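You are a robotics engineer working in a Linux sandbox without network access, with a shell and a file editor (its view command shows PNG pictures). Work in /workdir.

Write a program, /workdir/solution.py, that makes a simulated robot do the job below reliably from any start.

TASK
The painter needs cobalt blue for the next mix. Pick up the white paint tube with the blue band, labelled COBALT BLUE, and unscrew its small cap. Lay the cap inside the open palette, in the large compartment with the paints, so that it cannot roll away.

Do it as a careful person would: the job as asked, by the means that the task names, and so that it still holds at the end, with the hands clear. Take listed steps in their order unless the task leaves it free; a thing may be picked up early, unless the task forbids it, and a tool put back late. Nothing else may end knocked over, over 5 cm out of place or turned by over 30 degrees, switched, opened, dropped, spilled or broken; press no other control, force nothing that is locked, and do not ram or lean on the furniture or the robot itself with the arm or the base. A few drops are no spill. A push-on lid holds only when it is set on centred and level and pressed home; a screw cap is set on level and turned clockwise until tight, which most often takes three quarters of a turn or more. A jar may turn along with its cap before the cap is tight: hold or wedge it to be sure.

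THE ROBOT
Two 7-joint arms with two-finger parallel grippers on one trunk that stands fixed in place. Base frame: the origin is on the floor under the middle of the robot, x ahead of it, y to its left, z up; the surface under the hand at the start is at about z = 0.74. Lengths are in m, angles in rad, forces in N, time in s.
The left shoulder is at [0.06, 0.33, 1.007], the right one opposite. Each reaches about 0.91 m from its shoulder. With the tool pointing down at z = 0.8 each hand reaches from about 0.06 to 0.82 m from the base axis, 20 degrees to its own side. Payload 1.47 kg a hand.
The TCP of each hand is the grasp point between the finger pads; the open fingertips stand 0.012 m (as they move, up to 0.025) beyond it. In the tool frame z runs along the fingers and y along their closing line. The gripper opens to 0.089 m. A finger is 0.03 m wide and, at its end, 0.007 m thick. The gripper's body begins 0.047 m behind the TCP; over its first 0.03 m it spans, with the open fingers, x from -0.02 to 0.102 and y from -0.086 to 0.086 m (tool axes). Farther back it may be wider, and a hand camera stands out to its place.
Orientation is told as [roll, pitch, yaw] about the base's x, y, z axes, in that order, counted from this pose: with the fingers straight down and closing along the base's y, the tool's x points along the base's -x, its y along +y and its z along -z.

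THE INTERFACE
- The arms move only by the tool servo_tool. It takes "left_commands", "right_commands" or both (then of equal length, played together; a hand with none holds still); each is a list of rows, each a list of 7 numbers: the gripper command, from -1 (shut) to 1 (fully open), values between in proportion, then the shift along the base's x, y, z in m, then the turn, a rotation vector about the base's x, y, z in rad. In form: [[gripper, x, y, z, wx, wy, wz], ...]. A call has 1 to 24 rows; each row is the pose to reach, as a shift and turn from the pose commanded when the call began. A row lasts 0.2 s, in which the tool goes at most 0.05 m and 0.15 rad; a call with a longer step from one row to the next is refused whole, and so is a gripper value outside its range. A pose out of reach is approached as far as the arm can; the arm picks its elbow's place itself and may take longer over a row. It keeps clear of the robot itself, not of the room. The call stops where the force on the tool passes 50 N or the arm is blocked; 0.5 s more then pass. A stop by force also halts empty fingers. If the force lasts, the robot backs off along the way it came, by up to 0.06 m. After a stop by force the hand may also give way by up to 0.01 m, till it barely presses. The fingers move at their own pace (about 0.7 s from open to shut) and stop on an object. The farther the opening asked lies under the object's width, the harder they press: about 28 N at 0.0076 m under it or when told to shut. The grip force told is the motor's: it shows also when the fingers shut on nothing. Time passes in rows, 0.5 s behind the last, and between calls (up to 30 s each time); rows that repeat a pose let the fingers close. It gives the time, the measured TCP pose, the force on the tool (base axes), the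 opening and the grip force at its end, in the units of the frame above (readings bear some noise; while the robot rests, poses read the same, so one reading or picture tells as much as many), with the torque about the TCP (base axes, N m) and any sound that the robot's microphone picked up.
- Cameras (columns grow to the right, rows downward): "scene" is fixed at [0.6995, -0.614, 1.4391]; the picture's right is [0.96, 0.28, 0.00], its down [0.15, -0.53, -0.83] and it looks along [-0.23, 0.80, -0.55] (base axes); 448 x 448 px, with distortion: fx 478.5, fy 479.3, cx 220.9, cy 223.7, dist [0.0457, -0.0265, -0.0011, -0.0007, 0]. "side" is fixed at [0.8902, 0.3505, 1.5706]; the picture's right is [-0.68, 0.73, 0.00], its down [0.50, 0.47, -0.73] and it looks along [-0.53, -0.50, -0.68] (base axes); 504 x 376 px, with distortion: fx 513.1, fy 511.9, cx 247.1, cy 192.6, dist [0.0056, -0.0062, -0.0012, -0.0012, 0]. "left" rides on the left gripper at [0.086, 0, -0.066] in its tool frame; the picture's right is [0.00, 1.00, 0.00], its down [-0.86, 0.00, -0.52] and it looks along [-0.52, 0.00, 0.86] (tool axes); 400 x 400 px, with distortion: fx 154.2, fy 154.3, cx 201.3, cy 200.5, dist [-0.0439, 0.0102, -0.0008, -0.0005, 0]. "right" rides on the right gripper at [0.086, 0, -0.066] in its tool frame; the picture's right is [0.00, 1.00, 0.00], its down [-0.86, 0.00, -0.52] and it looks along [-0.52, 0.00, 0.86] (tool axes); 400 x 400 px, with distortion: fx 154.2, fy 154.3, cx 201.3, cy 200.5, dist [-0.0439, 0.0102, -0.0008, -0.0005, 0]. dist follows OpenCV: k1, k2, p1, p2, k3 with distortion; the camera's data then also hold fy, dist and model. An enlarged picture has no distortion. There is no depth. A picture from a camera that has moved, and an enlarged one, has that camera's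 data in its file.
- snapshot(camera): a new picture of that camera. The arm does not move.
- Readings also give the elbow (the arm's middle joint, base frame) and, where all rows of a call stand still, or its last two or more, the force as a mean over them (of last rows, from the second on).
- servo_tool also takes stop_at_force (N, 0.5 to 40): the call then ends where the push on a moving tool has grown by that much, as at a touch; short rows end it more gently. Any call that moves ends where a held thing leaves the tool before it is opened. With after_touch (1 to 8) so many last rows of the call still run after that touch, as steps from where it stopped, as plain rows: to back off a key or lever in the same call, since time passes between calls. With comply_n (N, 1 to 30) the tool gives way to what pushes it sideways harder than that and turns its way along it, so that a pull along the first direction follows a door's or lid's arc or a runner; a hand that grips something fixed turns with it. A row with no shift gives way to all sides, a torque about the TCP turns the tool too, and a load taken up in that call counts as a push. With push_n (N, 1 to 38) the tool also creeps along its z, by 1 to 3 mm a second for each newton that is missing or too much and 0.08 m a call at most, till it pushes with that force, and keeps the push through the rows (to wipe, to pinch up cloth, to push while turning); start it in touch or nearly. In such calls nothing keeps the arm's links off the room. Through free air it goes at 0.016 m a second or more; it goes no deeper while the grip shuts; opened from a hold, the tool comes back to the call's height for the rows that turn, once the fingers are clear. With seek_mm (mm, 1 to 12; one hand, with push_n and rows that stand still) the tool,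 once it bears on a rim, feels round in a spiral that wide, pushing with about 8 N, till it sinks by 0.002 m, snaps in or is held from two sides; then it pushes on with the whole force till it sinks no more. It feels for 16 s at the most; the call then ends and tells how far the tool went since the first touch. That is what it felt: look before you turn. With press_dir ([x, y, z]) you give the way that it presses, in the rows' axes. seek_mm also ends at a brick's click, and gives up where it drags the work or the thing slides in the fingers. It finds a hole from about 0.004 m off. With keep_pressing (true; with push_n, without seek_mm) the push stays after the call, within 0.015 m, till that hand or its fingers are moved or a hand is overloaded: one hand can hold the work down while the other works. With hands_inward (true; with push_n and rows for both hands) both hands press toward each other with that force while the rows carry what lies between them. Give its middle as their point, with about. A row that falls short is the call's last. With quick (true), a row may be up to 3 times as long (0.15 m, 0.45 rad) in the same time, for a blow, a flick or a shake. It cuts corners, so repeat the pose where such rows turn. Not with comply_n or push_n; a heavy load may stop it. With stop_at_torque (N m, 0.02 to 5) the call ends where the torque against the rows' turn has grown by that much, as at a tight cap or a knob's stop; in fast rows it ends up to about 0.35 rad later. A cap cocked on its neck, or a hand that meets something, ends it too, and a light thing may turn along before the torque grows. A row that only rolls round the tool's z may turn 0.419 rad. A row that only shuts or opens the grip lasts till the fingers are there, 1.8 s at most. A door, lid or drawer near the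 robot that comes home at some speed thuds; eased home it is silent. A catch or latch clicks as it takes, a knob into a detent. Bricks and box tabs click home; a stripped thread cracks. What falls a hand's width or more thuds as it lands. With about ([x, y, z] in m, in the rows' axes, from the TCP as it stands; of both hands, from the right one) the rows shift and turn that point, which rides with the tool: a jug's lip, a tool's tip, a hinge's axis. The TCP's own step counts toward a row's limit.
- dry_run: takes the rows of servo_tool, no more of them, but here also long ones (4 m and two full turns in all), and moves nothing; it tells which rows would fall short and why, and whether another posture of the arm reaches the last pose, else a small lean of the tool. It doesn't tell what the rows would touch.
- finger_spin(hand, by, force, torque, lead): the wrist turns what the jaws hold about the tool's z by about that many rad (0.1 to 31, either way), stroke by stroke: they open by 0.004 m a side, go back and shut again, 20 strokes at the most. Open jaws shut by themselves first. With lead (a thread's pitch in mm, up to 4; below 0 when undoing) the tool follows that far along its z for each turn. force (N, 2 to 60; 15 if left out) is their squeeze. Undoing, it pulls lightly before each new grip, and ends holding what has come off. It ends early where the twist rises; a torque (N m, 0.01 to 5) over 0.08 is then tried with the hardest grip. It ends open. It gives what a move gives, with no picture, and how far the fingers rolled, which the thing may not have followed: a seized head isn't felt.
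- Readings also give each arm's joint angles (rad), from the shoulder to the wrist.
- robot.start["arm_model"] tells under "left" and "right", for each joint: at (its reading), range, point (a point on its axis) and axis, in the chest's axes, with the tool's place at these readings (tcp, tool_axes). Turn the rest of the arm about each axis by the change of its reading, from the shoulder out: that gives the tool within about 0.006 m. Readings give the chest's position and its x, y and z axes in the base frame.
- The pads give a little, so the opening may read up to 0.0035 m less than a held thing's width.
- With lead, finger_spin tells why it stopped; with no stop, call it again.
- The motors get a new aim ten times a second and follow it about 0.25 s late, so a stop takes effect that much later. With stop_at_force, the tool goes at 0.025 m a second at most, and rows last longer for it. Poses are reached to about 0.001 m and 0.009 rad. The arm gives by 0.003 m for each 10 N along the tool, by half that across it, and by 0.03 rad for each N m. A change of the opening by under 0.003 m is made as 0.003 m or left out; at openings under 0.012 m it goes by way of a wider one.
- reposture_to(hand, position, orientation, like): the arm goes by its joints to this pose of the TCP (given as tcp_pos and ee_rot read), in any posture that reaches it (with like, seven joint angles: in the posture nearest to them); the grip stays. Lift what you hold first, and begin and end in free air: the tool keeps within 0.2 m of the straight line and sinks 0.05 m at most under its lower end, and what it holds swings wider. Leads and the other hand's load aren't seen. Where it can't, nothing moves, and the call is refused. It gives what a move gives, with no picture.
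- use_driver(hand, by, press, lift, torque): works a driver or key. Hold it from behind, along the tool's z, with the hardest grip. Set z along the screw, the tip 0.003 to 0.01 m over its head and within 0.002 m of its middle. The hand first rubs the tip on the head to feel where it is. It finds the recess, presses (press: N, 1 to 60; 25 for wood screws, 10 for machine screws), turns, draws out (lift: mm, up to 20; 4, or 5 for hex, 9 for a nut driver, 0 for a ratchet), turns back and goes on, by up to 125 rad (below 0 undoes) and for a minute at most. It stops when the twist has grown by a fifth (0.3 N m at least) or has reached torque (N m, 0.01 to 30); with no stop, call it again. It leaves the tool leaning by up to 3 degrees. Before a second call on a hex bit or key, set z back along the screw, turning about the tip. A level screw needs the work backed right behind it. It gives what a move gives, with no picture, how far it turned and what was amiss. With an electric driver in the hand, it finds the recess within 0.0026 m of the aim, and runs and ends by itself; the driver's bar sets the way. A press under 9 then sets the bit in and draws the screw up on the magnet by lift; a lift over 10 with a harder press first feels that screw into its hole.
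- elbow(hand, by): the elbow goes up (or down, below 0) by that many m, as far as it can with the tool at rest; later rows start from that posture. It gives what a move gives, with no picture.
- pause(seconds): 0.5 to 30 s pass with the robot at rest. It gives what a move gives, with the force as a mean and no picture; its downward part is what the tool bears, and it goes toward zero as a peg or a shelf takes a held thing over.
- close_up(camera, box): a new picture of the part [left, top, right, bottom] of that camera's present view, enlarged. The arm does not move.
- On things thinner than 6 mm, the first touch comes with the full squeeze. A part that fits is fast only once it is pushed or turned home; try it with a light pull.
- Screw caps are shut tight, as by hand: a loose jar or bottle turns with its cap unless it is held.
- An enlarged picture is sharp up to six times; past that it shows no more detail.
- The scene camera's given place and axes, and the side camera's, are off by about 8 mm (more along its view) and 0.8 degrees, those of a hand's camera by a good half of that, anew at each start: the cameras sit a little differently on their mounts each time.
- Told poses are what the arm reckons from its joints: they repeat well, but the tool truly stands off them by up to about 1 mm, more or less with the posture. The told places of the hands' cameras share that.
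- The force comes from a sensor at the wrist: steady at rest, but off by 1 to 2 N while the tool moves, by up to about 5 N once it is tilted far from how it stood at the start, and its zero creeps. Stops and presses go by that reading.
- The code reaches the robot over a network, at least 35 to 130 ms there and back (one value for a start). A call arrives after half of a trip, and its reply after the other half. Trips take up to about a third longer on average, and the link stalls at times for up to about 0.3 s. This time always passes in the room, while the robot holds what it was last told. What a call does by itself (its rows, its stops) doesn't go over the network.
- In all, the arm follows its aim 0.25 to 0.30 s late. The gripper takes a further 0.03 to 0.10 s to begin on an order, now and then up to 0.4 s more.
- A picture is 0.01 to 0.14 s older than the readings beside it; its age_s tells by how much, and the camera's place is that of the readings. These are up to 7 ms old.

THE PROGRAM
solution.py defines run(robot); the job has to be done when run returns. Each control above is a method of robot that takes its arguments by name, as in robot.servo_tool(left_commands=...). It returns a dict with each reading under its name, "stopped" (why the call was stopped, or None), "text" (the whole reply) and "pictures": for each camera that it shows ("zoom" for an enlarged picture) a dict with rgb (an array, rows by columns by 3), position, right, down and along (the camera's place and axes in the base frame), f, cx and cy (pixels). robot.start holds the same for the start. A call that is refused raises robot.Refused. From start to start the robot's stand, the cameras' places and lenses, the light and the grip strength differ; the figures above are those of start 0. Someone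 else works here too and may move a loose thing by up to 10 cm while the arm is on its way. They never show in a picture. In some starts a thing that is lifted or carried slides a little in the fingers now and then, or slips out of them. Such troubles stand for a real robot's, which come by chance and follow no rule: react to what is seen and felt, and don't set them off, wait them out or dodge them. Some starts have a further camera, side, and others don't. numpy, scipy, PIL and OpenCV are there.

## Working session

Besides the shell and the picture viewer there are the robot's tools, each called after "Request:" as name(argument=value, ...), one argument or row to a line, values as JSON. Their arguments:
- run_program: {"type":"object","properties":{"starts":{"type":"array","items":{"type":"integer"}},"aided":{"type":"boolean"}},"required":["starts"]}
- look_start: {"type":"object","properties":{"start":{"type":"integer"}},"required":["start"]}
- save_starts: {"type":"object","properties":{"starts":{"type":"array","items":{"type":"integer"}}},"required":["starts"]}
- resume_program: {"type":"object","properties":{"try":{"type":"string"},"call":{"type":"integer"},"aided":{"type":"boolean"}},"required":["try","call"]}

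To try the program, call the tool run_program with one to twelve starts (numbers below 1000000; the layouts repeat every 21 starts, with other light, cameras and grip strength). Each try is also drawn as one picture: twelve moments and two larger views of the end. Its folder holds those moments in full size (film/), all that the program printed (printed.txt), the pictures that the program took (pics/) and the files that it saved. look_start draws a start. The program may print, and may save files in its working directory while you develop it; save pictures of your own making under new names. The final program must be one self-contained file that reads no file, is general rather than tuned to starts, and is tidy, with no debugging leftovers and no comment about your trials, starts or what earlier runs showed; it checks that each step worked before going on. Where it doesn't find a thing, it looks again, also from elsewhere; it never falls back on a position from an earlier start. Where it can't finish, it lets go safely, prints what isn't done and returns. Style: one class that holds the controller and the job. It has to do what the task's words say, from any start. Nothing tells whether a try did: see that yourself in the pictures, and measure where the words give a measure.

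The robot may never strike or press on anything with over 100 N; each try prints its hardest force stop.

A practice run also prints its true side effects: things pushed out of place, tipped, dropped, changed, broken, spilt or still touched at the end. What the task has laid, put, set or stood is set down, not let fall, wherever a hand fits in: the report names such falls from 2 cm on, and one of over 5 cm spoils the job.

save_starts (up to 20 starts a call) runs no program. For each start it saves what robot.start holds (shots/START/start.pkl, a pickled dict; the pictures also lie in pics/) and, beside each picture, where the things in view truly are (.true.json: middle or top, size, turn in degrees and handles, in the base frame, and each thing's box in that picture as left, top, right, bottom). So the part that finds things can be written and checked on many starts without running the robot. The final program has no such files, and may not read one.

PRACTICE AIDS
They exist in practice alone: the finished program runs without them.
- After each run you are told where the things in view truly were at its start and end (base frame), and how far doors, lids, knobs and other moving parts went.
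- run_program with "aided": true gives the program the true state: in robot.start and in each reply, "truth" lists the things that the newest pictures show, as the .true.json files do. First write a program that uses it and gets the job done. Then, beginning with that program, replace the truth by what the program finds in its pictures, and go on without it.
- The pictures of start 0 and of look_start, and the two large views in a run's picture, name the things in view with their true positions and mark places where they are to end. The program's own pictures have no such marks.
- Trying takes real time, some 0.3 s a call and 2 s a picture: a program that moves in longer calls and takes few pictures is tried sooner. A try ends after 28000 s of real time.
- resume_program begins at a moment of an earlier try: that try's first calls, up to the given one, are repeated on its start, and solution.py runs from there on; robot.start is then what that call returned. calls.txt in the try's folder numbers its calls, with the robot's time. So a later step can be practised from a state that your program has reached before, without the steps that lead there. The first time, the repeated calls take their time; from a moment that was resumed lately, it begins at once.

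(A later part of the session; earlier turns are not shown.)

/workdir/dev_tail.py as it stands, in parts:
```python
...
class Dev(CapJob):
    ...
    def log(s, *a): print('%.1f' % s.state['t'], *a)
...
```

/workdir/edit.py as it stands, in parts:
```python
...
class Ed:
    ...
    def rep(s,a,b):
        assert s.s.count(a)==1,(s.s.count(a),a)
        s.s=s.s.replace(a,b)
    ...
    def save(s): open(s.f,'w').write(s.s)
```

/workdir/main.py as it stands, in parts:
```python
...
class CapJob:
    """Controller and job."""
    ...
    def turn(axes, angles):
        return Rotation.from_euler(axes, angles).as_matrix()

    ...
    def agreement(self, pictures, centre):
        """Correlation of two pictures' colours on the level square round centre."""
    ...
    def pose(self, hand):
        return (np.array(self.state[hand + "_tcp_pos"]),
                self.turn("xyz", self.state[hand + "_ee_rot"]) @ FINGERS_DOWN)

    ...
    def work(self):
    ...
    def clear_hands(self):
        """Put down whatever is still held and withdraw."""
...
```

```bash
cd /workdir && cut -c1-200 runs/022_start25/printed.txt | grep -v "  fit" | head -100
```

```text
184.4 LOOK 01_calibrate_right {}
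185.7 grip left [0.04] [0.5986, 0.0384, 1.1119] j7 -0.01 F [-0.1, 0.1, 0.0] Tz -0.02 w 0.0396 0.0   
186.9 move left True [0.62, 0.12, 1.1497] j7 0.016 F [-0.3, -0.5, -0.1] Tz -0.02 w 0.0396 0.1   
186.9 LOOK 02_calibrate_left {}
186.9 LOOK 03_find_palette_left {}
189.8 move left True [0.6298, -0.0799, 1.1306] j7 -0.016 F [0.0, -0.1, 0.0] Tz -0.02 w 0.0396 0.0   
189.8 LOOK 04_calibrate_left {}
189.8 LOOK 05_find_palette_left {}
194.9 move left True [0.599, 0.0373, 1.1125] j7 0.002 F [-0.2, 0.1, 0.0] Tz -0.02 w 0.0396 0.0   
194.9 LOOK 06_view_palette_left {}
195.8 move left True [0.5983, 0.0392, 1.1124] j7 0.003 F [0.2, 0.1, 0.0] Tz -0.01 w 0.0396 0.0   
195.8 LOOK 07_view_palette_left {}
195.8   peak new_in_palette 0.035 [0.7115 0.0247 0.8984] 2nd 0.029
195.8 == cap_in_palette False
198.5 move left True [0.3901, 0.3498, 1.0803] j7 -0.37 F [0.1, -0.1, -0.4] Tz -0.00 w 0.0396 0.1   
201.8 move right True [0.4194, 0.0593, 0.9806] j7 2.723 F [0.2, 0.4, 0.3] Tz -0.00 w 0.0576 0.1   
201.8 LOOK 08_table_views_right {}
201.8   peak find_loose_cap 0.784 [ 0.6216 -0.0533  0.748 ] 2nd 0.000
201.8 == find_loose_cap [ 0.6216 -0.0533  0.748 ]
204.9 grip right [0.04] [0.4195, 0.0597, 0.9796] j7 2.724 F [0.0, 0.1, 0.3] Tz -0.00 w 0.0396 0.1   
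213.5 move right True [0.4919, -0.0645, 0.988] j7 -1.794 F [0.2, 0.4, -0.1] Tz 0.01 w 0.0396 0.1   
220.8 move right True [0.5649, -0.0578, 0.8372] j7 -1.707 F [-0.3, 0.3, 0.1] Tz -0.01 w 0.0396 0.1   
220.8 LOOK 09_pick_cap_right {}
220.8   peak pick_cap 0.763 [ 0.6169 -0.0569  0.748 ] 2nd -0.057
227.6 move right False [0.5958, -0.0584, 0.7685] j7 -1.689 F [0.0, 0.5, 0.4] Tz -0.01 w 0.0396 0.1  stopped in row 13 (right hand): the force on the tool changed by as much as was asked; the commanded
228.4 move right True [0.5958, -0.0586, 0.7692] j7 -1.689 F [0.0, 0.3, -0.1] Tz 0.01 w 0.0396 0.0   
231.0 move right True [0.6146, -0.0569, 0.7696] j7 -1.733 F [0.0, 0.6, 0.3] Tz 0.01 w 0.0396 0.0   
233.0 grip right [0.024 0.   ] [0.6122, -0.0511, 0.7699] j7 -1.742 F [0.7, 8.4, 0.0] Tz -0.08 w 0.018 22.6   cap [ 4.4  0.3 24.5] 108.0 180  
234.2 move right False [0.6115, -0.0529, 0.77] j7 -1.747 F [-1.1, -2.6, 1.1] Tz 0.00 w 0.018 23.1   cap [ 3.7  0.1 24.9] 108.0 180 stopped in row 3 (right hand): the force on the tool changed by as mu
235.3 grip right [0.04] [0.6118, -0.0511, 0.7702] j7 -1.745 F [-0.3, 0.5, 0.0] Tz -0.01 w 0.0392 0.0   cap [ 4.2 -1.7 24.9] 108.0 180  
236.9 move right True [0.6028, -0.0525, 0.77] j7 -1.724 F [0.1, 0.3, -0.1] Tz -0.00 w 0.0392 0.1   cap [-4.1 -1.1 28.7] 108.0 180  
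238.9 grip right [0.024 0.   ] [0.6025, -0.0516, 0.7701] j7 -1.723 F [0.0, 0.5, -0.1] Tz -0.01 w 0.0172 22.9   cap [-4.4 -0.  28.9] 107.0 180  
240.7 move right True [0.5983, -0.0519, 0.7901] j7 -1.737 F [0.1, 0.4, -0.4] Tz -0.02 w 0.0172 22.5   cap [-4.6  0.3 29. ] 107.0 180  
245.0 move right True [0.508, -0.0599, 0.8094] j7 -1.569 F [0.1, 0.2, 0.1] Tz -0.00 w 0.0172 23.0   cap [-4.7  0.2 29.4] 107.0 180  
246.4 move right True [0.5093, -0.0596, 0.7923] j7 -1.96 F [0.4, 0.2, 0.3] Tz -0.01 w 0.0172 22.7   cap [-4.8  0.1 29.3] 105.0 154  
248.3 move right False [0.5093, -0.0587, 0.7783] j7 -1.95 F [-0.1, 0.3, 0.8] Tz -0.01 w 0.0172 22.7   cap [-3.7  0.3 29.3] 105.0 154 stopped in row 7 (right hand): the force on the tool changed by as 
249.3 grip right [0.04] [0.5092, -0.0587, 0.7783] j7 -1.95 F [0.1, 0.3, 0.4] Tz -0.01 w 0.04 0.1   
251.1 move right True [0.5089, -0.0596, 0.8702] j7 -2.004 F [0.3, 0.4, 0.1] Tz 0.00 w 0.04 0.1   
252.4 move right True [0.4914, -0.064, 0.9879] j7 -2.049 F [0.4, 0.1, 0.2] Tz -0.01 w 0.04 0.0   
252.4 == pick_cap False
261.2 move right True [0.421, 0.0604, 0.9792] j7 2.683 F [0.3, 0.3, 0.2] Tz -0.00 w 0.04 0.0   
261.2 LOOK 10_table_views_right {}
261.2   peak find_loose_cap 0.629 [ 0.5114 -0.0558  0.748 ] 2nd 0.000
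261.2 == find_loose_cap [ 0.5114 -0.0558  0.748 ]
263.1 grip right [0.04] [0.4206, 0.0605, 0.9792] j7 2.679 F [0.3, 0.2, 0.3] Tz -0.00 w 0.04 0.0   
271.5 move right True [0.4995, -0.0549, 0.9884] j7 -1.887 F [0.0, 0.4, 0.3] Tz -0.00 w 0.04 0.0   
277.7 move right True [0.4995, -0.054, 0.848] j7 -1.787 F [0.0, 0.5, -0.1] Tz -0.00 w 0.04 0.1   
277.7 LOOK 11_pick_cap_right {}
277.7   peak pick_cap 0.784 [ 0.5089 -0.057   0.748 ] 2nd -0.019
285.1 move right False [0.4977, -0.0553, 0.7641] j7 -1.742 F [0.0, 0.4, 0.8] Tz -0.01 w 0.04 0.2  stopped in row 15 (right hand): the force on the tool changed by as much as was asked; the commanded p
285.9 move right True [0.4966, -0.0556, 0.7653] j7 -1.742 F [0.4, 0.2, 0.3] Tz -0.00 w 0.04 0.1   
287.6 move right True [0.5091, -0.0568, 0.7657] j7 -1.77 F [0.0, 0.2, -0.3] Tz -0.00 w 0.04 0.1   
289.6 grip right [0.024 0.   ] [0.5089, -0.0568, 0.7656] j7 -1.77 F [0.3, 0.4, -0.1] Tz -0.00 w 0.0172 23.4   cap [ 0.   0.8 19.6] 94.0 180  
291.4 move right True [0.5053, -0.056, 0.7857] j7 -1.775 F [0.1, 0.3, -0.1] Tz -0.00 w 0.0172 22.7   cap [-0.7  0.1 19.7] 94.0 180  
293.4 move right True [0.4994, -0.0552, 0.988] j7 -1.894 F [0.4, 0.2, 0.1] Tz -0.00 w 0.0172 23.1   cap [-0.5  0.3 20. ] 94.0 180  
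293.4 == pick_cap True
293.4 == free_spot [ 0.7332 -0.0591  0.8984]
298.3 move right True [0.427, -0.0653, 0.966] j7 1.131 F [0.0, 0.7, -0.1] Tz -0.00 w 0.0172 22.7   cap [-0.3 -0.3 19.3] -60.0 145  
300.9 move right True [0.6176, -0.0646, 0.9671] j7 0.716 F [-0.4, 0.5, 0.2] Tz 0.01 w 0.0172 23.2   cap [-0.5 -0.4 20.5] -60.0 145  
300.9 LOOK 12_lay_cap_right {'paint tube': [0.43, 0.055, 0.748], 'tube cap': [0.628, -0.06, 0.95]}
300.9   agreement 0.97
302.7 move right True [0.7175, -0.0662, 0.966] j7 0.567 F [-0.2, 0.4, 0.1] Tz 0.00 w 0.0172 23.4   cap [-1.3 -0.3 19.9] -59.0 145  
305.7 move right False [0.717, -0.0665, 0.9268] j7 0.637 F [-0.3, 0.2, 0.8] Tz -0.00 w 0.0172 22.6   cap [-0.7 -0.4 20. ] -59.0 145 stopped in row 13 (right hand): the force on the tool changed by as 
306.7 grip right [0.032] [0.717, -0.0665, 0.9267] j7 0.637 F [-0.1, 0.3, 0.2] Tz -0.01 w 0.0316 0.1   cap [ 1.5 -2.7 30. ] -48.0 180  
307.9 move right True [0.717, -0.0671, 0.9816] j7 0.541 F [0.2, 0.3, -0.4] Tz -0.00 w 0.0316 0.1   cap [-29.8  -3.3  75.1] -48.0 180  
307.9 == lay_cap None
310.9 move right True [0.3904, -0.3293, 1.06] j7 0.199 F [0.6, 0.2, 0.0] Tz 0.00 w 0.0316 0.0   
314.2 move left True [0.5983, 0.0397, 1.1135] j7 0.003 F [-0.1, -0.1, -0.2] Tz -0.01 w 0.0396 0.1   
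314.2 LOOK 13_view_palette_left {'paint tube': [0.43, 0.055, 0.748], 'tube cap': [0.733, -0.057, 0.903]}
314.2   peak new_in_palette 0.289 [ 0.7351 -0.0604  0.8984] 2nd 0.028
314.2 == cap_in_palette True
Done: the cap is unscrewed and lies in the palette's large compartment.
317.7 move left True [0.3908, 0.3495, 1.0794] j7 -0.379 F [0.1, 0.2, -0.4] Tz -0.01 w 0.0396 0.1   
                                                                                                                                                                                                        
```

View /workdir/runs/022_start25/film.png

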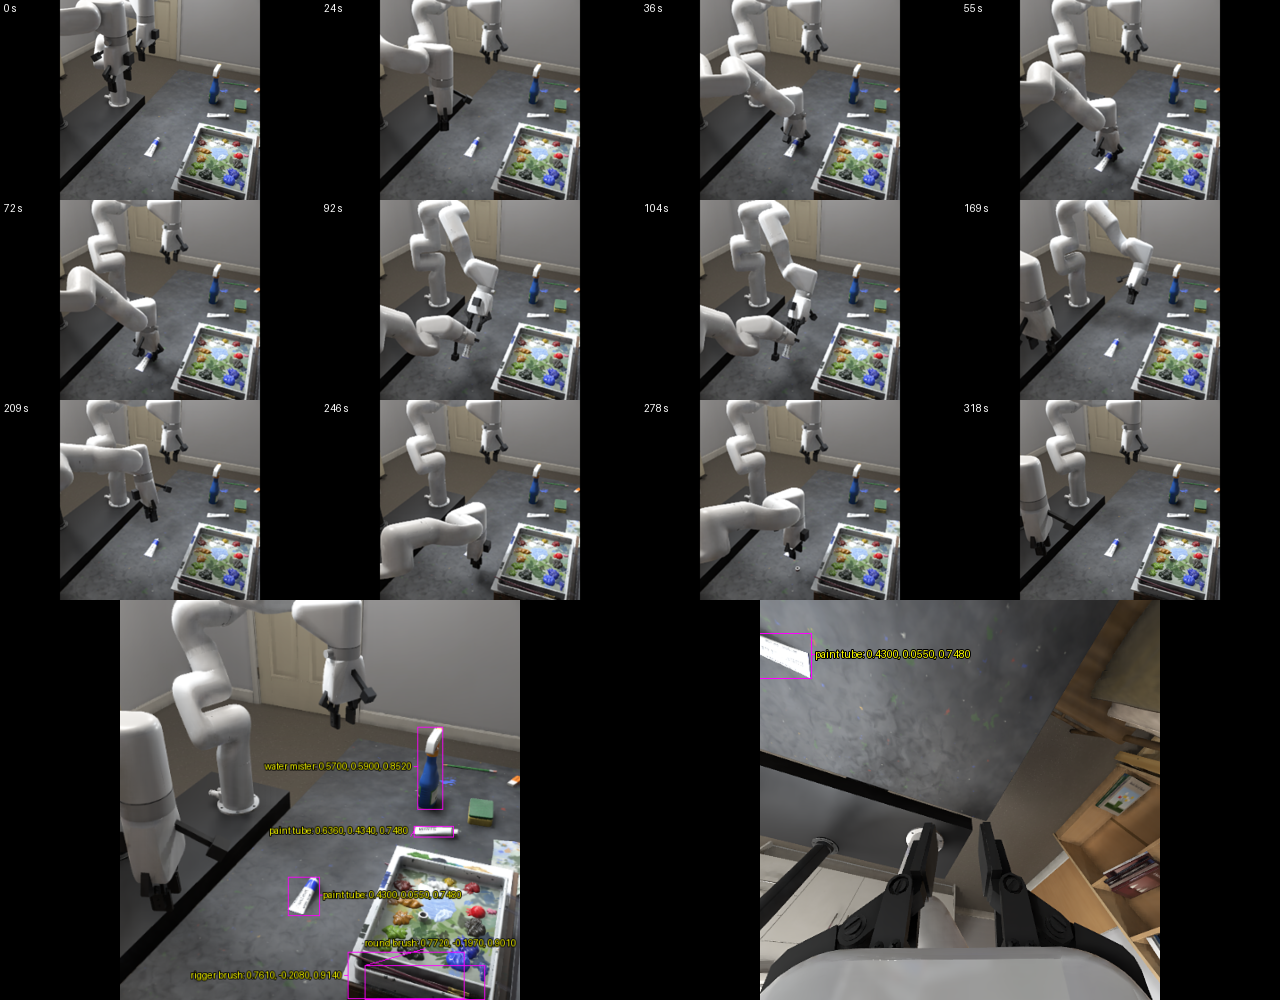

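```bash
cd /workdir && cat main.py dev_tail.py > solution.py && sed -n 50,60p runs/013_start11/calls.txt
```

```text
50 68.9 s servo_tool
51 69.9 s servo_tool
52 71.1 s servo_tool
53 73.6 s servo_tool
54 74.8 s servo_tool
55 75.8 s servo_tool
56 78.0 s servo_tool
57 78.1 s snapshot
58 79.6 s servo_tool
59 79.7 s close_up
60 79.9 s close_up
```

Request:
resume_program(
  try="013_start11",
  call=56,
  aided=true,
)

```text
start 11: the program ran to its end; ended at 254 s after 82 calls; force stops 0; side effects: none; picture: runs/023_start11/film.png
truly, at the start (base frame, m): paint tube middle [0.43, 0.004, 0.748], turned -180.0 degrees; tube cap middle [0.43, 0.059, 0.756], turned -180.0 degrees
truly, at the end (base frame, m): paint tube middle [0.45, -0.035, 0.748], turned 10.0 degrees; rigger brush middle [0.761, -0.257, 0.914], turned 5.0 degrees; paint tube middle [0.636, 0.384, 0.748], turned 98.0 degrees; detail brush middle [0.769, -0.266, 0.901], turned 5.0 degrees; round brush middle [0.772, -0.246, 0.901], turned 5.0 degrees
truly, parts that move: upper paint drawer slides from 0 (shut) to 155 (open) mm: 0 at the start, 0 to 0 on the way, 0 at the end; palette lid turns from 0 (shut) to 109 (open) degrees: 109 at the start, 109 to 109 on the way, 109 at the end; lower paint drawer slides from 0 (shut) to 155 (open) mm: 0 at the start, 0 to 0 on the way, 0 at the end; water mister trigger turns from 0 (shut) to 20 (open) degrees: -0 at the start, -0 to -0 on the way, -0 at the end; easel frame turns from 0 (shut) to 7 (open) degrees: 0 at the start, 0 to 0 on the way, 0 at the end
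```

```bash
cd /workdir && cut -c1-190 runs/023_start11/printed.txt | grep -v "  fit" | head -120
```

```text
78.9 grip left [0.04] [0.4203, 0.3189, 1.08] j7 -0.56 F [-1.1, -0.5, 0.0] Tz -0.00 w 0.0403 0.0   
81.6 move right True [0.3897, -0.3299, 1.0599] j7 1.44 F [0.0, 0.2, 0.2] Tz 0.00 w 0.0888 0.0   
84.7 move left True [0.6195, 0.1212, 1.1499] j7 0.024 F [-1.0, -0.2, -0.3] Tz -0.00 w 0.0403 0.1   
84.7 LOOK 01_calibrate_left {'paint tube': [0.421, -0.042, 0.756]}
84.7 LOOK 02_find_palette_left {'paint tube': [0.421, -0.042, 0.756]}
87.1 move left True [0.6298, -0.0803, 1.13] j7 -0.016 F [-0.9, -0.6, -0.5] Tz -0.00 w 0.0403 0.1   
87.1 LOOK 03_calibrate_left {'paint tube': [0.421, -0.042, 0.756], 'tube cap': [0.405, 0.011, 0.752]}
87.1 LOOK 04_find_palette_left {'paint tube': [0.421, -0.042, 0.756], 'tube cap': [0.405, 0.011, 0.752]}
90.9 move left True [0.6056, -0.0017, 1.1128] j7 -0.023 F [-0.9, -1.0, -0.1] Tz -0.01 w 0.0403 0.1   
90.9 LOOK 05_view_palette_left {'paint tube': [0.421, -0.042, 0.756], 'tube cap': [0.405, 0.011, 0.752]}
92.1 grip right [0.058] [0.3896, -0.33, 1.0599] j7 1.44 F [-0.1, 0.1, 0.3] Tz 0.01 w 0.0581 0.1   
95.8 move left True [0.3907, 0.3492, 1.0788] j7 -0.396 F [-0.2, -0.4, 0.1] Tz -0.01 w 0.0403 0.1   
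98.4 move right True [0.4211, 0.0602, 0.9806] j7 2.733 F [0.1, 0.7, 0.6] Tz -0.01 w 0.0581 0.1   
98.4 LOOK 06_table_views_right {'paint tube': [0.421, -0.042, 0.756], 'tube cap': [0.405, 0.011, 0.752]}
100.4 move right True [0.4102, -0.0215, 0.869] j7 2.201 F [0.1, 0.1, 0.3] Tz 0.01 w 0.0581 0.0   
100.4 LOOK 07_calibrate_right {'paint tube': [0.421, -0.042, 0.756], 'tube cap': [0.405, 0.011, 0.752]}
100.4 LOOK 08_straddle_tube_right {'paint tube': [0.421, -0.042, 0.756], 'tube cap': [0.405, 0.011, 0.752]}
104.1 move right True [0.4125, -0.0175, 0.8101] j7 2.354 F [0.0, 0.1, 0.5] Tz 0.00 w 0.0581 0.0  tube [25.9 -0.6 54.1] 38.0 94  cap [-29.4  -1.6  58.1] 38.0 94  
104.1 LOOK 09_straddle_tube_right {'paint tube': [0.421, -0.042, 0.756], 'tube cap': [0.405, 0.011, 0.752]}
106.9 move right True [0.4142, -0.0178, 0.7672] j7 2.445 F [-0.1, 0.1, 0.4] Tz 0.01 w 0.0581 0.0  tube [25.1  0.5 11.3] 38.0 94  cap [-30.3   0.5  15.1] 38.0 94  
106.9 LOOK 10_straddle_tube_right {'paint tube': [0.421, -0.042, 0.756], 'tube cap': [0.405, 0.011, 0.752]}
106.9 == straddle_tube on edge
109.5 grip right [0.034 0.022] [0.4141, -0.0178, 0.7674] j7 2.445 F [0.1, 0.1, 0.5] Tz 0.00 w 0.0241 4.4  tube [25.1  0.4 11.5] 38.0 94  cap [-29.9  -0.6  15.3] 38.0 94  
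111.7 move right True [0.4146, -0.0179, 0.7738] j7 3.002 F [-0.2, -0.2, -0.7] Tz 0.02 w 0.0241 5.3  tube [25.4 -0.3 11.6] 178.0 93  cap [-30.6  -0.4  14.8] 178.0 93  
112.7 grip right [0.036] [0.4146, -0.0176, 0.774] j7 3.002 F [0.1, 0.0, 0.3] Tz 0.01 w 0.0355 0.1  tube [25.1 -5.4 22.2] 20.0 92  cap [-31.2  -4.6  25.1] 20.0 92  
112.7 == tip_tube_flat None
112.7 == pick_tube False
112.7 == open_tube None
113.5 move right True [0.4139, -0.0182, 0.7894] j7 2.911 F [-0.1, -0.3, -0.2] Tz 0.02 w 0.0355 0.1  tube [ 25.7 -15.1  48.7] 10.0 82  cap [-28.3 -25.1  44.7] 10.0 82  
114.5 grip right [0.058] [0.4141, -0.0179, 0.7898] j7 2.909 F [0.0, -0.2, 0.1] Tz 0.00 w 0.0577 0.1  tube [ 26.  -14.4  49.9] 10.0 82  cap [-28.6 -22.9  44.3] 10.0 82  
116.4 move right True [0.4138, -0.0176, 0.8704] j7 2.36 F [0.2, 0.3, 0.0] Tz 0.01 w 0.0577 0.1   
118.2 move right True [0.4202, 0.0604, 0.9803] j7 2.712 F [0.2, 0.7, 0.7] Tz 0.01 w 0.0577 0.1   
118.2 LOOK 11_table_views_right {'paint tube': [0.451, -0.034, 0.748], 'tube cap': [0.441, 0.02, 0.756]}
121.0 move right True [0.4465, -0.0109, 0.8704] j7 2.349 F [0.0, 0.1, 0.2] Tz 0.01 w 0.0577 0.1   
121.0 LOOK 12_calibrate_right {'paint tube': [0.451, -0.034, 0.748], 'tube cap': [0.441, 0.02, 0.756]}
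121.0 LOOK 13_straddle_tube_right {'paint tube': [0.451, -0.034, 0.748], 'tube cap': [0.441, 0.02, 0.756]}
125.5 move right True [0.4454, -0.0095, 0.809] j7 2.435 F [-0.1, 0.3, 0.5] Tz 0.00 w 0.0577 0.1  tube [25.1 -1.9 61. ] 10.0 83  cap [-29.8  -0.9  53. ] 10.0 83  
125.5 LOOK 14_straddle_tube_right {'paint tube': [0.451, -0.034, 0.748], 'tube cap': [0.441, 0.02, 0.756]}
128.4 move right True [0.4458, -0.0098, 0.7664] j7 2.498 F [-0.2, 0.1, 0.6] Tz 0.02 w 0.0577 0.2  tube [24.7 -0.9 18.4] 10.0 83  cap [-30.2  -0.4  10.4] 10.0 83  
128.4 LOOK 15_straddle_tube_right {'paint tube': [0.451, -0.034, 0.748], 'tube cap': [0.441, 0.02, 0.756]}
128.4 == straddle_tube flat
131.0 grip right [0.034 0.014] [0.4459, -0.0097, 0.7673] j7 2.498 F [0.1, 0.1, 0.6] Tz 0.01 w 0.0259 27.6  tube [24.8 -0.8 19.3] 10.0 83  cap [-30.1  -0.3  11.3] 10.0 83  
132.0 move right True [0.4459, -0.0093, 0.7899] j7 2.461 F [0.3, 0.1, -0.3] Tz 0.01 w 0.0259 28.0  tube [25.2 -0.7 18.9] 10.0 83  cap [-29.7  -0.3  11.9] 10.0 83  
133.1 move right True [0.4413, 0.0098, 0.7897] j7 2.656 F [-0.4, -0.1, -0.3] Tz 0.03 w 0.0259 27.8  tube [24.7  0.3 18.8] -1.0 83  cap [-29.2  -0.6  11.6] -1.0 83  
135.3 move right True [0.4396, 0.0104, 0.8375] j7 2.112 F [0.0, -0.7, -0.9] Tz 0.00 w 0.0259 27.8  tube [24.5 -0.3 19. ] -3.0 40  cap [-30.4  -0.3  12.1] -3.0 40  
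135.3 == pick_tube True
135.3 LOOK 16_held_tube_right {'paint tube': [0.44, 0.005, 0.807], 'tube cap': [0.44, 0.04, 0.849]}
138.5 move left True [0.4407, 0.0814, 0.8984] j7 -0.401 F [-0.8, -1.0, -0.7] Tz -0.02 w 0.0403 0.1   cap [-0.9 -0.3 65.2] -3.0 41  
138.5 LOOK 17_straddle_cap_left {'paint tube': [0.44, 0.004, 0.806], 'tube cap': [0.44, 0.04, 0.848]}
144.8 move left True [0.4413, 0.0658, 0.8782] j7 2.683 F [-0.6, -1.4, -1.0] Tz -0.01 w 0.0403 0.1  tube [ 1.4 -0.5 94.4] -3.0 41  cap [ 1.4  0.3 39.1] -3.0 41  
144.8 LOOK 18_straddle_cap_left {'paint tube': [0.44, 0.005, 0.806], 'tube cap': [0.44, 0.041, 0.848]}
151.9 move left True [0.4408, 0.0656, 0.8782] j7 -0.463 F [-0.6, -1.0, -0.8] Tz -0.01 w 0.0403 0.1  tube [-0.6  0.  94.3] -3.0 41  cap [-0.7 -0.6 38.9] -3.0 41  
151.9 LOOK 19_straddle_cap_left {'paint tube': [0.44, 0.005, 0.806], 'tube cap': [0.44, 0.041, 0.848]}
153.6 move left True [0.439, 0.0521, 0.8611] j7 -0.51 F [-0.8, -1.2, -1.3] Tz -0.02 w 0.0403 0.1  tube [ 1.2  1.4 73.1] -3.0 41  cap [ 1.   0.1 17.2] -3.0 41  
153.6 LOOK 20_straddle_cap_left {'paint tube': [0.44, 0.004, 0.806], 'tube cap': [0.44, 0.041, 0.848]}
153.6 == straddle_cap True
155.8 grip left [0.022 0.   ] [0.4389, 0.0522, 0.861] j7 -0.511 F [-0.9, -1.3, -0.2] Tz -0.02 w 0.0178 28.5  tube [ 1.3  0.7 72.5] -3.0 42  cap [ 1.1  0.2 17.2] -3.0 41  
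159.0 LOOSEN left True [0.4391, 0.0521, 0.8618] j7 0.482 F [-2.1, -4.2, 0.5] Tz 0.01 w 0.0178 28.0  tube [-0.2  1.5 72.9] -3.0 42  cap [ 1.6  0.1 17.1] 46.0 41  
160.4 grip right [0.0231] [0.4391, 0.0101, 0.837] j7 2.105 F [1.0, 2.2, -3.2] Tz -0.02 w 0.0274 12.5  tube [25.4 -0.7 18.9] -2.0 42  cap [-30.3  -0.   12.6] 46.0 41  
161.2 grip right [0.014] [0.4391, 0.0107, 0.837] j7 2.105 F [0.9, 1.6, -3.7] Tz -0.01 w 0.0263 24.9  tube [25.1 -0.7 19.1] -2.0 42  cap [-30.6  -0.   12.9] 46.0 41  
162.6 grip right [0.0236] [0.4394, 0.0104, 0.8371] j7 2.103 F [0.3, 2.0, -3.7] Tz -0.02 w 0.0278 9.0  tube [25.  -0.4 18. ] -2.0 42  cap [-30.7   0.3  13.2] 46.0 42  
163.6 grip right [0.014] [0.4396, 0.0103, 0.8372] j7 2.105 F [-0.3, 2.0, -3.5] Tz -0.05 w 0.0263 23.2  tube [25.  -0.4 18.1] -2.0 43  cap [-30.7  -0.4  13.3] 46.0 42  
164.4 grip right [0.0229] [0.4395, 0.0109, 0.8369] j7 2.108 F [-0.4, 1.2, -2.3] Tz -0.02 w 0.0274 11.7  tube [25.  -0.4 19.1] -2.0 43  cap [-29.9   0.4  13.2] 46.0 42  
164.4 == ease_tube_grip True
212.5 SPIN -11.519 left  [0.4387, 0.0579, 0.8687] j7 2.599 F [-0.8, -1.2, -1.4] Tz -0.02 w 0.017 28.2  tube [-0.8  0.8 79.2] -3.0 40  cap [-0.4  0.1 15.3] -5.0 40 it has come off its thread 
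212.5 SPIN right  [0.4389, 0.0128, 0.8393] j7 2.117 F [-0.1, -0.7, -0.5] Tz -0.00 w 0.0274 12.1  tube [25.2 -0.  19.5] -3.0 40  cap [-38.    0.   10.3] -5.0 40 it has come off its thread and
214.3 move left True [0.4394, 0.0778, 0.8923] j7 2.653 F [-0.6, -1.1, -1.2] Tz -0.02 w 0.017 28.1   cap [ 0.3  0.5 15.7] -5.0 40  
214.3 == twist_cap_off True
215.7 move left True [0.4391, 0.0973, 0.9147] j7 2.698 F [-0.7, -1.4, -1.4] Tz -0.00 w 0.017 27.9   cap [-0.  -0.3 15.6] -5.0 40  
218.0 move left True [0.4403, 0.2463, 0.9147] j7 2.505 F [-0.3, -1.2, -1.3] Tz -0.01 w 0.017 27.9   cap [ 0.2 -0.2 15.6] -5.0 40  
221.1 move right True [0.4454, -0.0095, 0.7919] j7 2.592 F [-0.4, 0.0, -0.4] Tz 0.01 w 0.0274 12.0  tube [24.6 -0.5 19.8] 0.0 81  
222.2 move right True [0.4458, -0.0092, 0.7906] j7 2.449 F [-0.3, -0.1, -0.3] Tz 0.01 w 0.0274 11.6  tube [25.2 -0.8 18.7] 10.0 82  
225.0 move right False [0.4451, -0.0103, 0.7674] j7 2.47 F [0.0, 0.0, 0.7] Tz -0.01 w 0.0274 11.2  tube [25.2 -0.6 19.3] 10.0 83 stopped in row 10 (right hand): the force on the tool changed
226.0 grip right [0.058] [0.4451, -0.0103, 0.7673] j7 2.471 F [-0.3, -0.1, 0.6] Tz -0.01 w 0.0585 0.1  tube [25.2 -0.6 19.2] 10.0 83  
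227.8 move right True [0.4458, -0.0104, 0.8702] j7 2.307 F [-0.1, 0.0, 0.5] Tz -0.00 w 0.0585 0.1   
227.8 == open_tube None
230.5 move right True [0.3897, -0.3299, 1.0603] j7 1.216 F [0.0, 0.0, 0.6] Tz 0.01 w 0.0585 0.1   
230.5 == free_spot [ 0.7825 -0.107   0.8986]
238.5 move left True [0.4767, -0.0977, 0.967] j7 0.881 F [-0.4, -0.7, -0.1] Tz -0.01 w 0.017 27.7   cap [-0.2 -0.5 15.2] 145.0 39  
241.1 move left True [0.6662, -0.0974, 0.9663] j7 0.401 F [-0.7, -1.1, -0.1] Tz -0.03 w 0.017 28.0   cap [-0.  -0.6 15.8] 145.0 39  
241.1 LOOK 21_lay_cap_left {'paint tube': [0.45, -0.035, 0.748], 'tube cap': [0.675, -0.102, 0.953]}
241.1   agreement 0.95
243.2 move left True [0.7671, -0.0968, 0.9666] j7 0.168 F [-0.6, -1.1, -0.2] Tz -0.02 w 0.017 28.5   cap [ 0.1 -0.2 16.3] 145.0 39  
246.2 move left False [0.7671, -0.0967, 0.9265] j7 0.187 F [-0.4, -0.5, 0.2] Tz -0.01 w 0.017 27.8   cap [ 0.2 -0.1 16.2] 145.0 39 stopped in row 12 (left hand): the force on the tool change
247.2 grip left [0.032] [0.7671, -0.0967, 0.9264] j7 0.188 F [-0.5, -0.6, -0.3] Tz -0.01 w 0.0326 0.0   cap [ 0.1 -5.3 30.1] 165.0 0  
248.4 move left True [0.7663, -0.0969, 0.9815] j7 0.155 F [-0.4, -1.1, -0.7] Tz 0.00 w 0.0326 0.0   cap [-33.9  -6.1  73.4] 165.0 0  
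248.4 == lay_cap None
251.1 move left True [0.6077, -0.0024, 1.1121] j7 0.056 F [-0.5, -0.3, -0.3] Tz -0.01 w 0.0326 0.0   
251.1 LOOK 22_view_palette_left {'paint tube': [0.45, -0.035, 0.748], 'tube cap': [0.786, -0.102, 0.903]}
251.1   peak new_in_palette 0.344 [ 0.7916 -0.1048  0.8986] 2nd 0.008
251.1 == cap_in_palette True
Done: the cap is unscrewed and lies in the palette's large compartment.
254.2 move left True [0.3889, 0.3508, 1.0806] j7 -0.623 F [0.4, -0.6, 0.4] Tz -0.01 w 0.0326 0.1   
                                                                                                                                                                                              
```

View /workdir/runs/023_start11/film.png

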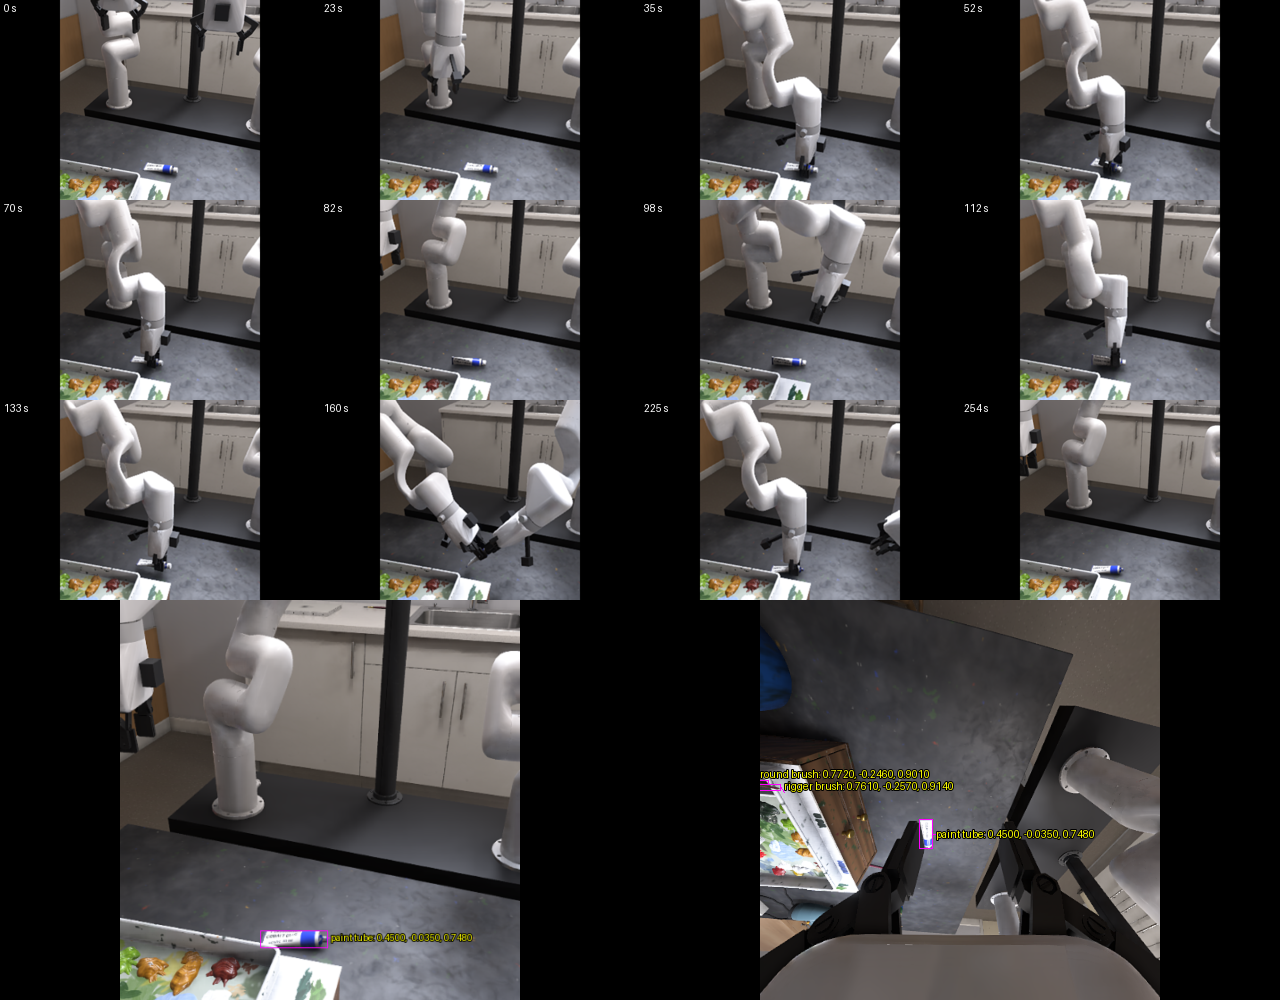

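```bash
cd /workdir && cp main.py main_v3.py && cat edit.py && python3 - <<'EOF'
from edit import Ed
e = Ed()
e.rep('lean = self.turn("x", np.copysign(0.35, axes[0, 1]) * -1)', 'lean = self.turn("x", -np.copysign(0.35, axes[0, 1]))')
e.rep('across = self.pose("right")[1][:, 1] * -1', 'across = -self.pose("right")[1][:, 1]')
e.rep('''        try:
            self.work()
            print("Done: the cap is unscrewed and lies in the palette's large compartment.")
        except (RuntimeError, self.robot.Refused) as trouble:
            left = "laying the cap in the palette"
            print(f"Not done: {left if self.cap_off else 'unscrewing and ' + left} ({trouble}).")
        self.clear_hands()
''', '''        try:
            self.work()
            print("Done: the cap is unscrewed and lies in the palette's large compartment.")
        except (RuntimeError, self.robot.Refused) as trouble:
            undone = "laying the cap" if self.cap_off else "unscrewing the cap and laying it"
            print(f"Not done: {undone} in the palette ({trouble}).")
        try:
            self.clear_hands()
        except self.robot.Refused as trouble:
            print(f"Not done: withdrawing the hands ({trouble}).")
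''')
e.save()
EOF
python3 -m pyflakes main.py; awk 'length>100' main.py
cat > fake_tail.py <<'EOF'

_faked = []
def _fa(s, *a):
    r = CapJob.agreement(s, *a)
    if sys._getframe(1).f_code.co_name == 'lay_cap':
        s.log('  agreement %.2f' % r)
        if not _faked:
            _faked.append(1); s.log('## faked low agreement'); return 0.1
    return r
Dev.agreement = _fa
EOF
cat main.py dev_tail.py fake_tail.py > solution.py
```

```text
import re
class Ed:
    def __init__(s,f='main.py'): s.f=f; s.s=open(f).read()
    def rep(s,a,b):
        assert s.s.count(a)==1,(s.s.count(a),a)
        s.s=s.s.replace(a,b)
    def method(s,name,new):
        m=re.search(r'(    @staticmethod\n)?    def '+name+r'\(.*?\n(?=\n    (def |@|# ---)|\n\ndef )',s.s,re.S)
        s.s=s.s[:m.start()]+new.lstrip('\n')+s.s[m.end():]
    def save(s): open(s.f,'w').write(s.s)
python3.13: No module named pyflakes
```

Request:
run_program(
  starts=[26],
  aided=true,
)

```text
start 26: the program ran to its end; ended at 179 s after 75 calls; force stops 0; side effects: none; picture: runs/024_start26/film.png
truly, at the start (base frame, m): paint tube middle [0.43, 0.004, 0.748], turned -180.0 degrees; tube cap middle [0.43, 0.059, 0.756], turned -180.0 degrees
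truly, at the end (base frame, m): paint tube middle [0.43, 0.005, 0.748], turned -180.0 degrees; water mister trigger middle [0.57, 0.57, 0.92], turned to -0.0 degrees (shut 0.0, open 20.0); water mister middle [0.57, 0.54, 0.852], turned -90.0 degrees; rigger brush middle [0.761, -0.257, 0.914], turned 5.0 degrees; paint tube middle [0.636, 0.384, 0.748], turned 98.0 degrees; detail brush middle [0.769, -0.266, 0.901], turned 5.0 degrees; round brush middle [0.772, -0.246, 0.901], turned 5.0 degrees; tube cap middle [0.69, 0.392, 0.756], turned 98.0 degrees
truly, parts that move: upper paint drawer slides from 0 (shut) to 155 (open) mm: 0 at the start, 0 to 0 on the way, 0 at the end; palette lid turns from 0 (shut) to 109 (open) degrees: 109 at the start, 109 to 109 on the way, 109 at the end; lower paint drawer slides from 0 (shut) to 155 (open) mm: 0 at the start, 0 to 0 on the way, 0 at the end; water mister trigger turns from 0 (shut) to 20 (open) degrees: -0 at the start, -0 to -0 on the way, -0 at the end; easel frame turns from 0 (shut) to 7 (open) degrees: 0 at the start, 0 to 0 on the way, 0 at the end
```

```bash
cd /workdir && cut -c1-190 runs/024_start26/printed.txt | tail -42
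```

```text
124.0 move left True [0.4391, 0.0966, 0.9142] j7 2.695 F [0.2, 0.0, 0.1] Tz -0.01 w 0.0176 27.9   cap [ 0.3  0.4 16.9] 177.0 42  
126.3 move left True [0.4395, 0.2465, 0.9145] j7 2.503 F [0.2, 0.2, 0.6] Tz -0.01 w 0.0176 28.0   cap [ 0.6 -0.7 17. ] 178.0 42  
128.6 move right True [0.43, 0.0314, 0.7921] j7 2.309 F [0.1, 0.0, -1.3] Tz -0.00 w 0.0272 10.6  tube [27.4 -0.1 19. ] -180.0 81  
129.5 move right True [0.429, 0.0318, 0.7918] j7 2.321 F [-0.3, 0.0, -0.9] Tz 0.00 w 0.0272 10.3  tube [26.8  0.2 19.9] -180.0 81  
132.3 move right False [0.4305, 0.0318, 0.7674] j7 2.306 F [0.1, 0.6, -0.1] Tz -0.01 w 0.0272 10.6  tube [26.8  0.4 19.3] -180.0 82 stopped in row 10 (right hand): the force on the tool chan
133.7 grip right [0.058] [0.4305, 0.0317, 0.7674] j7 2.306 F [-0.2, 0.3, -0.2] Tz 0.00 w 0.0584 0.1  tube [26.7  0.4 19.3] -180.0 82  
135.5 move right True [0.4301, 0.0309, 0.8702] j7 2.321 F [-0.1, 0.2, -0.5] Tz 0.00 w 0.0584 0.1   
135.5 == open_tube None
139.2 move right True [0.3908, -0.329, 1.0598] j7 1.778 F [-0.2, 0.4, -0.3] Tz 0.00 w 0.0584 0.1   
139.2 == free_spot [ 0.7814 -0.1092  0.902 ]
147.4 move left True [0.4755, -0.0985, 0.9706] j7 0.878 F [0.0, -0.2, -0.1] Tz -0.01 w 0.0176 28.1   cap [-1.4  0.8 16.4] -32.0 39  
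150.1 move left True [0.6651, -0.0997, 0.9693] j7 0.417 F [0.0, -0.2, 0.3] Tz -0.00 w 0.0176 27.8   cap [-0.6  1.3 16.6] -32.0 39  
150.1 LOOK 16_lay_cap_left {'paint tube': [0.43, 0.005, 0.748], 'tube cap': [0.673, -0.105, 0.956]}
150.1   agreement 0.97
150.1 ## faked low agreement
152.2 move left True [0.6649, -0.0994, 1.0706] j7 0.302 F [0.1, 0.0, 0.1] Tz -0.01 w 0.0176 27.9   cap [-0.9  0.6 16.8] -32.0 39  
154.3 move left True [0.6197, 0.12, 1.1498] j7 -0.031 F [-0.2, 0.2, 0.5] Tz -0.01 w 0.0176 27.8   cap [-1.2  0.5 17.1] -21.0 41  
154.3 LOOK 17_find_palette_left {'paint tube': [0.43, 0.005, 0.748], 'tube cap': [0.629, 0.116, 1.136]}
156.5 move left True [0.6305, -0.0804, 1.1295] j7 0.14 F [-0.2, -0.6, 0.4] Tz -0.01 w 0.0176 28.3   cap [-1.1  1.  16.7] -36.0 40  
156.5 LOOK 18_find_palette_left {'paint tube': [0.43, 0.005, 0.748], 'tube cap': [0.637, -0.088, 1.116]}
156.5   fit palette_in 0.41 [ 0.7589 -0.1191  0.93    0.1   ]
156.5   fit palette_in 0.46 [ 0.7616 -0.1191  0.93    0.0867]
160.4 move left True [0.6057, -0.0023, 1.1164] j7 0.035 F [-0.4, 0.2, 0.4] Tz -0.01 w 0.0176 27.4   cap [-1.2  1.9 16.5] -32.0 40  
160.4 LOOK 19_view_palette_left {'paint tube': [0.43, 0.005, 0.748], 'tube cap': [0.613, -0.009, 1.103]}
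160.4 == lay_cap None
160.4 == free_spot [ 0.7817 -0.1072  0.902 ]
162.8 move left True [0.4752, -0.0972, 0.97] j7 0.918 F [0.1, 0.0, 0.5] Tz -0.01 w 0.0172 27.9   cap [-1.2  1.1 17. ] -32.0 39  
165.5 move left True [0.6659, -0.0977, 0.9699] j7 0.49 F [-0.5, 0.0, 0.5] Tz -0.01 w 0.0172 27.9   cap [-1.5  1.7 16.7] -32.0 39  
165.5 LOOK 20_lay_cap_left {'paint tube': [0.43, 0.005, 0.748], 'tube cap': [0.673, -0.104, 0.956]}
165.5   agreement 0.97
167.3 move left True [0.7651, -0.099, 0.9711] j7 0.244 F [-0.3, -0.2, 0.4] Tz -0.02 w 0.0172 27.4   cap [-1.8  1.5 16.6] -32.0 39  
170.5 move left False [0.7653, -0.0983, 0.927] j7 0.274 F [0.1, 0.2, 0.9] Tz -0.01 w 0.0172 28.1   cap [-1.   1.7 17.2] -32.0 39 stopped in row 13 (left hand): the force on the tool changed 
171.6 grip left [0.032] [0.7652, -0.0982, 0.9268] j7 0.274 F [-0.1, 0.1, 0.1] Tz -0.02 w 0.0324 0.1   cap [-2.4  1.7 28.6] -32.0 0  
173.2 move left True [0.7656, -0.0978, 0.9856] j7 0.225 F [0.0, 0.1, 0.0] Tz -0.01 w 0.0324 0.0   cap [-39.5   2.3  74.3] -32.0 0  
173.2 == lay_cap None
175.2 move left True [0.6057, -0.0032, 1.1151] j7 0.084 F [-0.2, -0.1, 0.6] Tz -0.01 w 0.0324 0.1   
175.2 LOOK 21_view_palette_left {'paint tube': [0.43, 0.005, 0.748], 'tube cap': [0.778, -0.108, 0.903]}
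175.2   peak new_in_palette 0.481 [ 0.7819 -0.1116  0.902 ] 2nd 0.016
175.2 == cap_in_palette True
Done: the cap is unscrewed and lies in the palette's large compartment.
179.1 move left True [0.3898, 0.3496, 1.0804] j7 -0.714 F [-0.3, 0.1, 0.6] Tz 0.00 w 0.0324 0.0   
                                                                                                                                                                                              
```

```bash
cd /workdir && cat > lint.py <<'EOF'
import ast, re, sys
src = open('main.py').read(); tree = ast.parse(src)
names = [t.id for n in tree.body if isinstance(n, ast.Assign) for t in n.targets]
names += [a.asname or a.name for n in tree.body if isinstance(n, (ast.Import, ast.ImportFrom)) for a in n.names]
cls = [n for n in tree.body if isinstance(n, ast.ClassDef)][0]
names += [f.name for f in cls.body if isinstance(f, ast.FunctionDef) and f.name != '__init__']
print('unused globals', [n for n in names if len(re.findall(r'\b' + n + r'\b', src)) < 2])
for f in cls.body:
    if isinstance(f, ast.FunctionDef):
        st = {n.id for n in ast.walk(f) if isinstance(n, ast.Name) and isinstance(n.ctx, ast.Store)} | {a.arg for a in f.args.args}
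        ld = {n.id for n in ast.walk(f) if isinstance(n, ast.Name) and isinstance(n.ctx, ast.Load)}
        if st - ld - {'_'}: print(f.name, st - ld - {'_'})
print('long', [i for i, l in enumerate(src.split('\n'), 1) if len(l) > 100])
EOF
python3 lint.py; cp main.py solution.py; cp main.py main_v4.py; md5sum solution.py
```

```text
unused globals []
long []
366d65321b49688cd02ae10b48ea1744  solution.py
```

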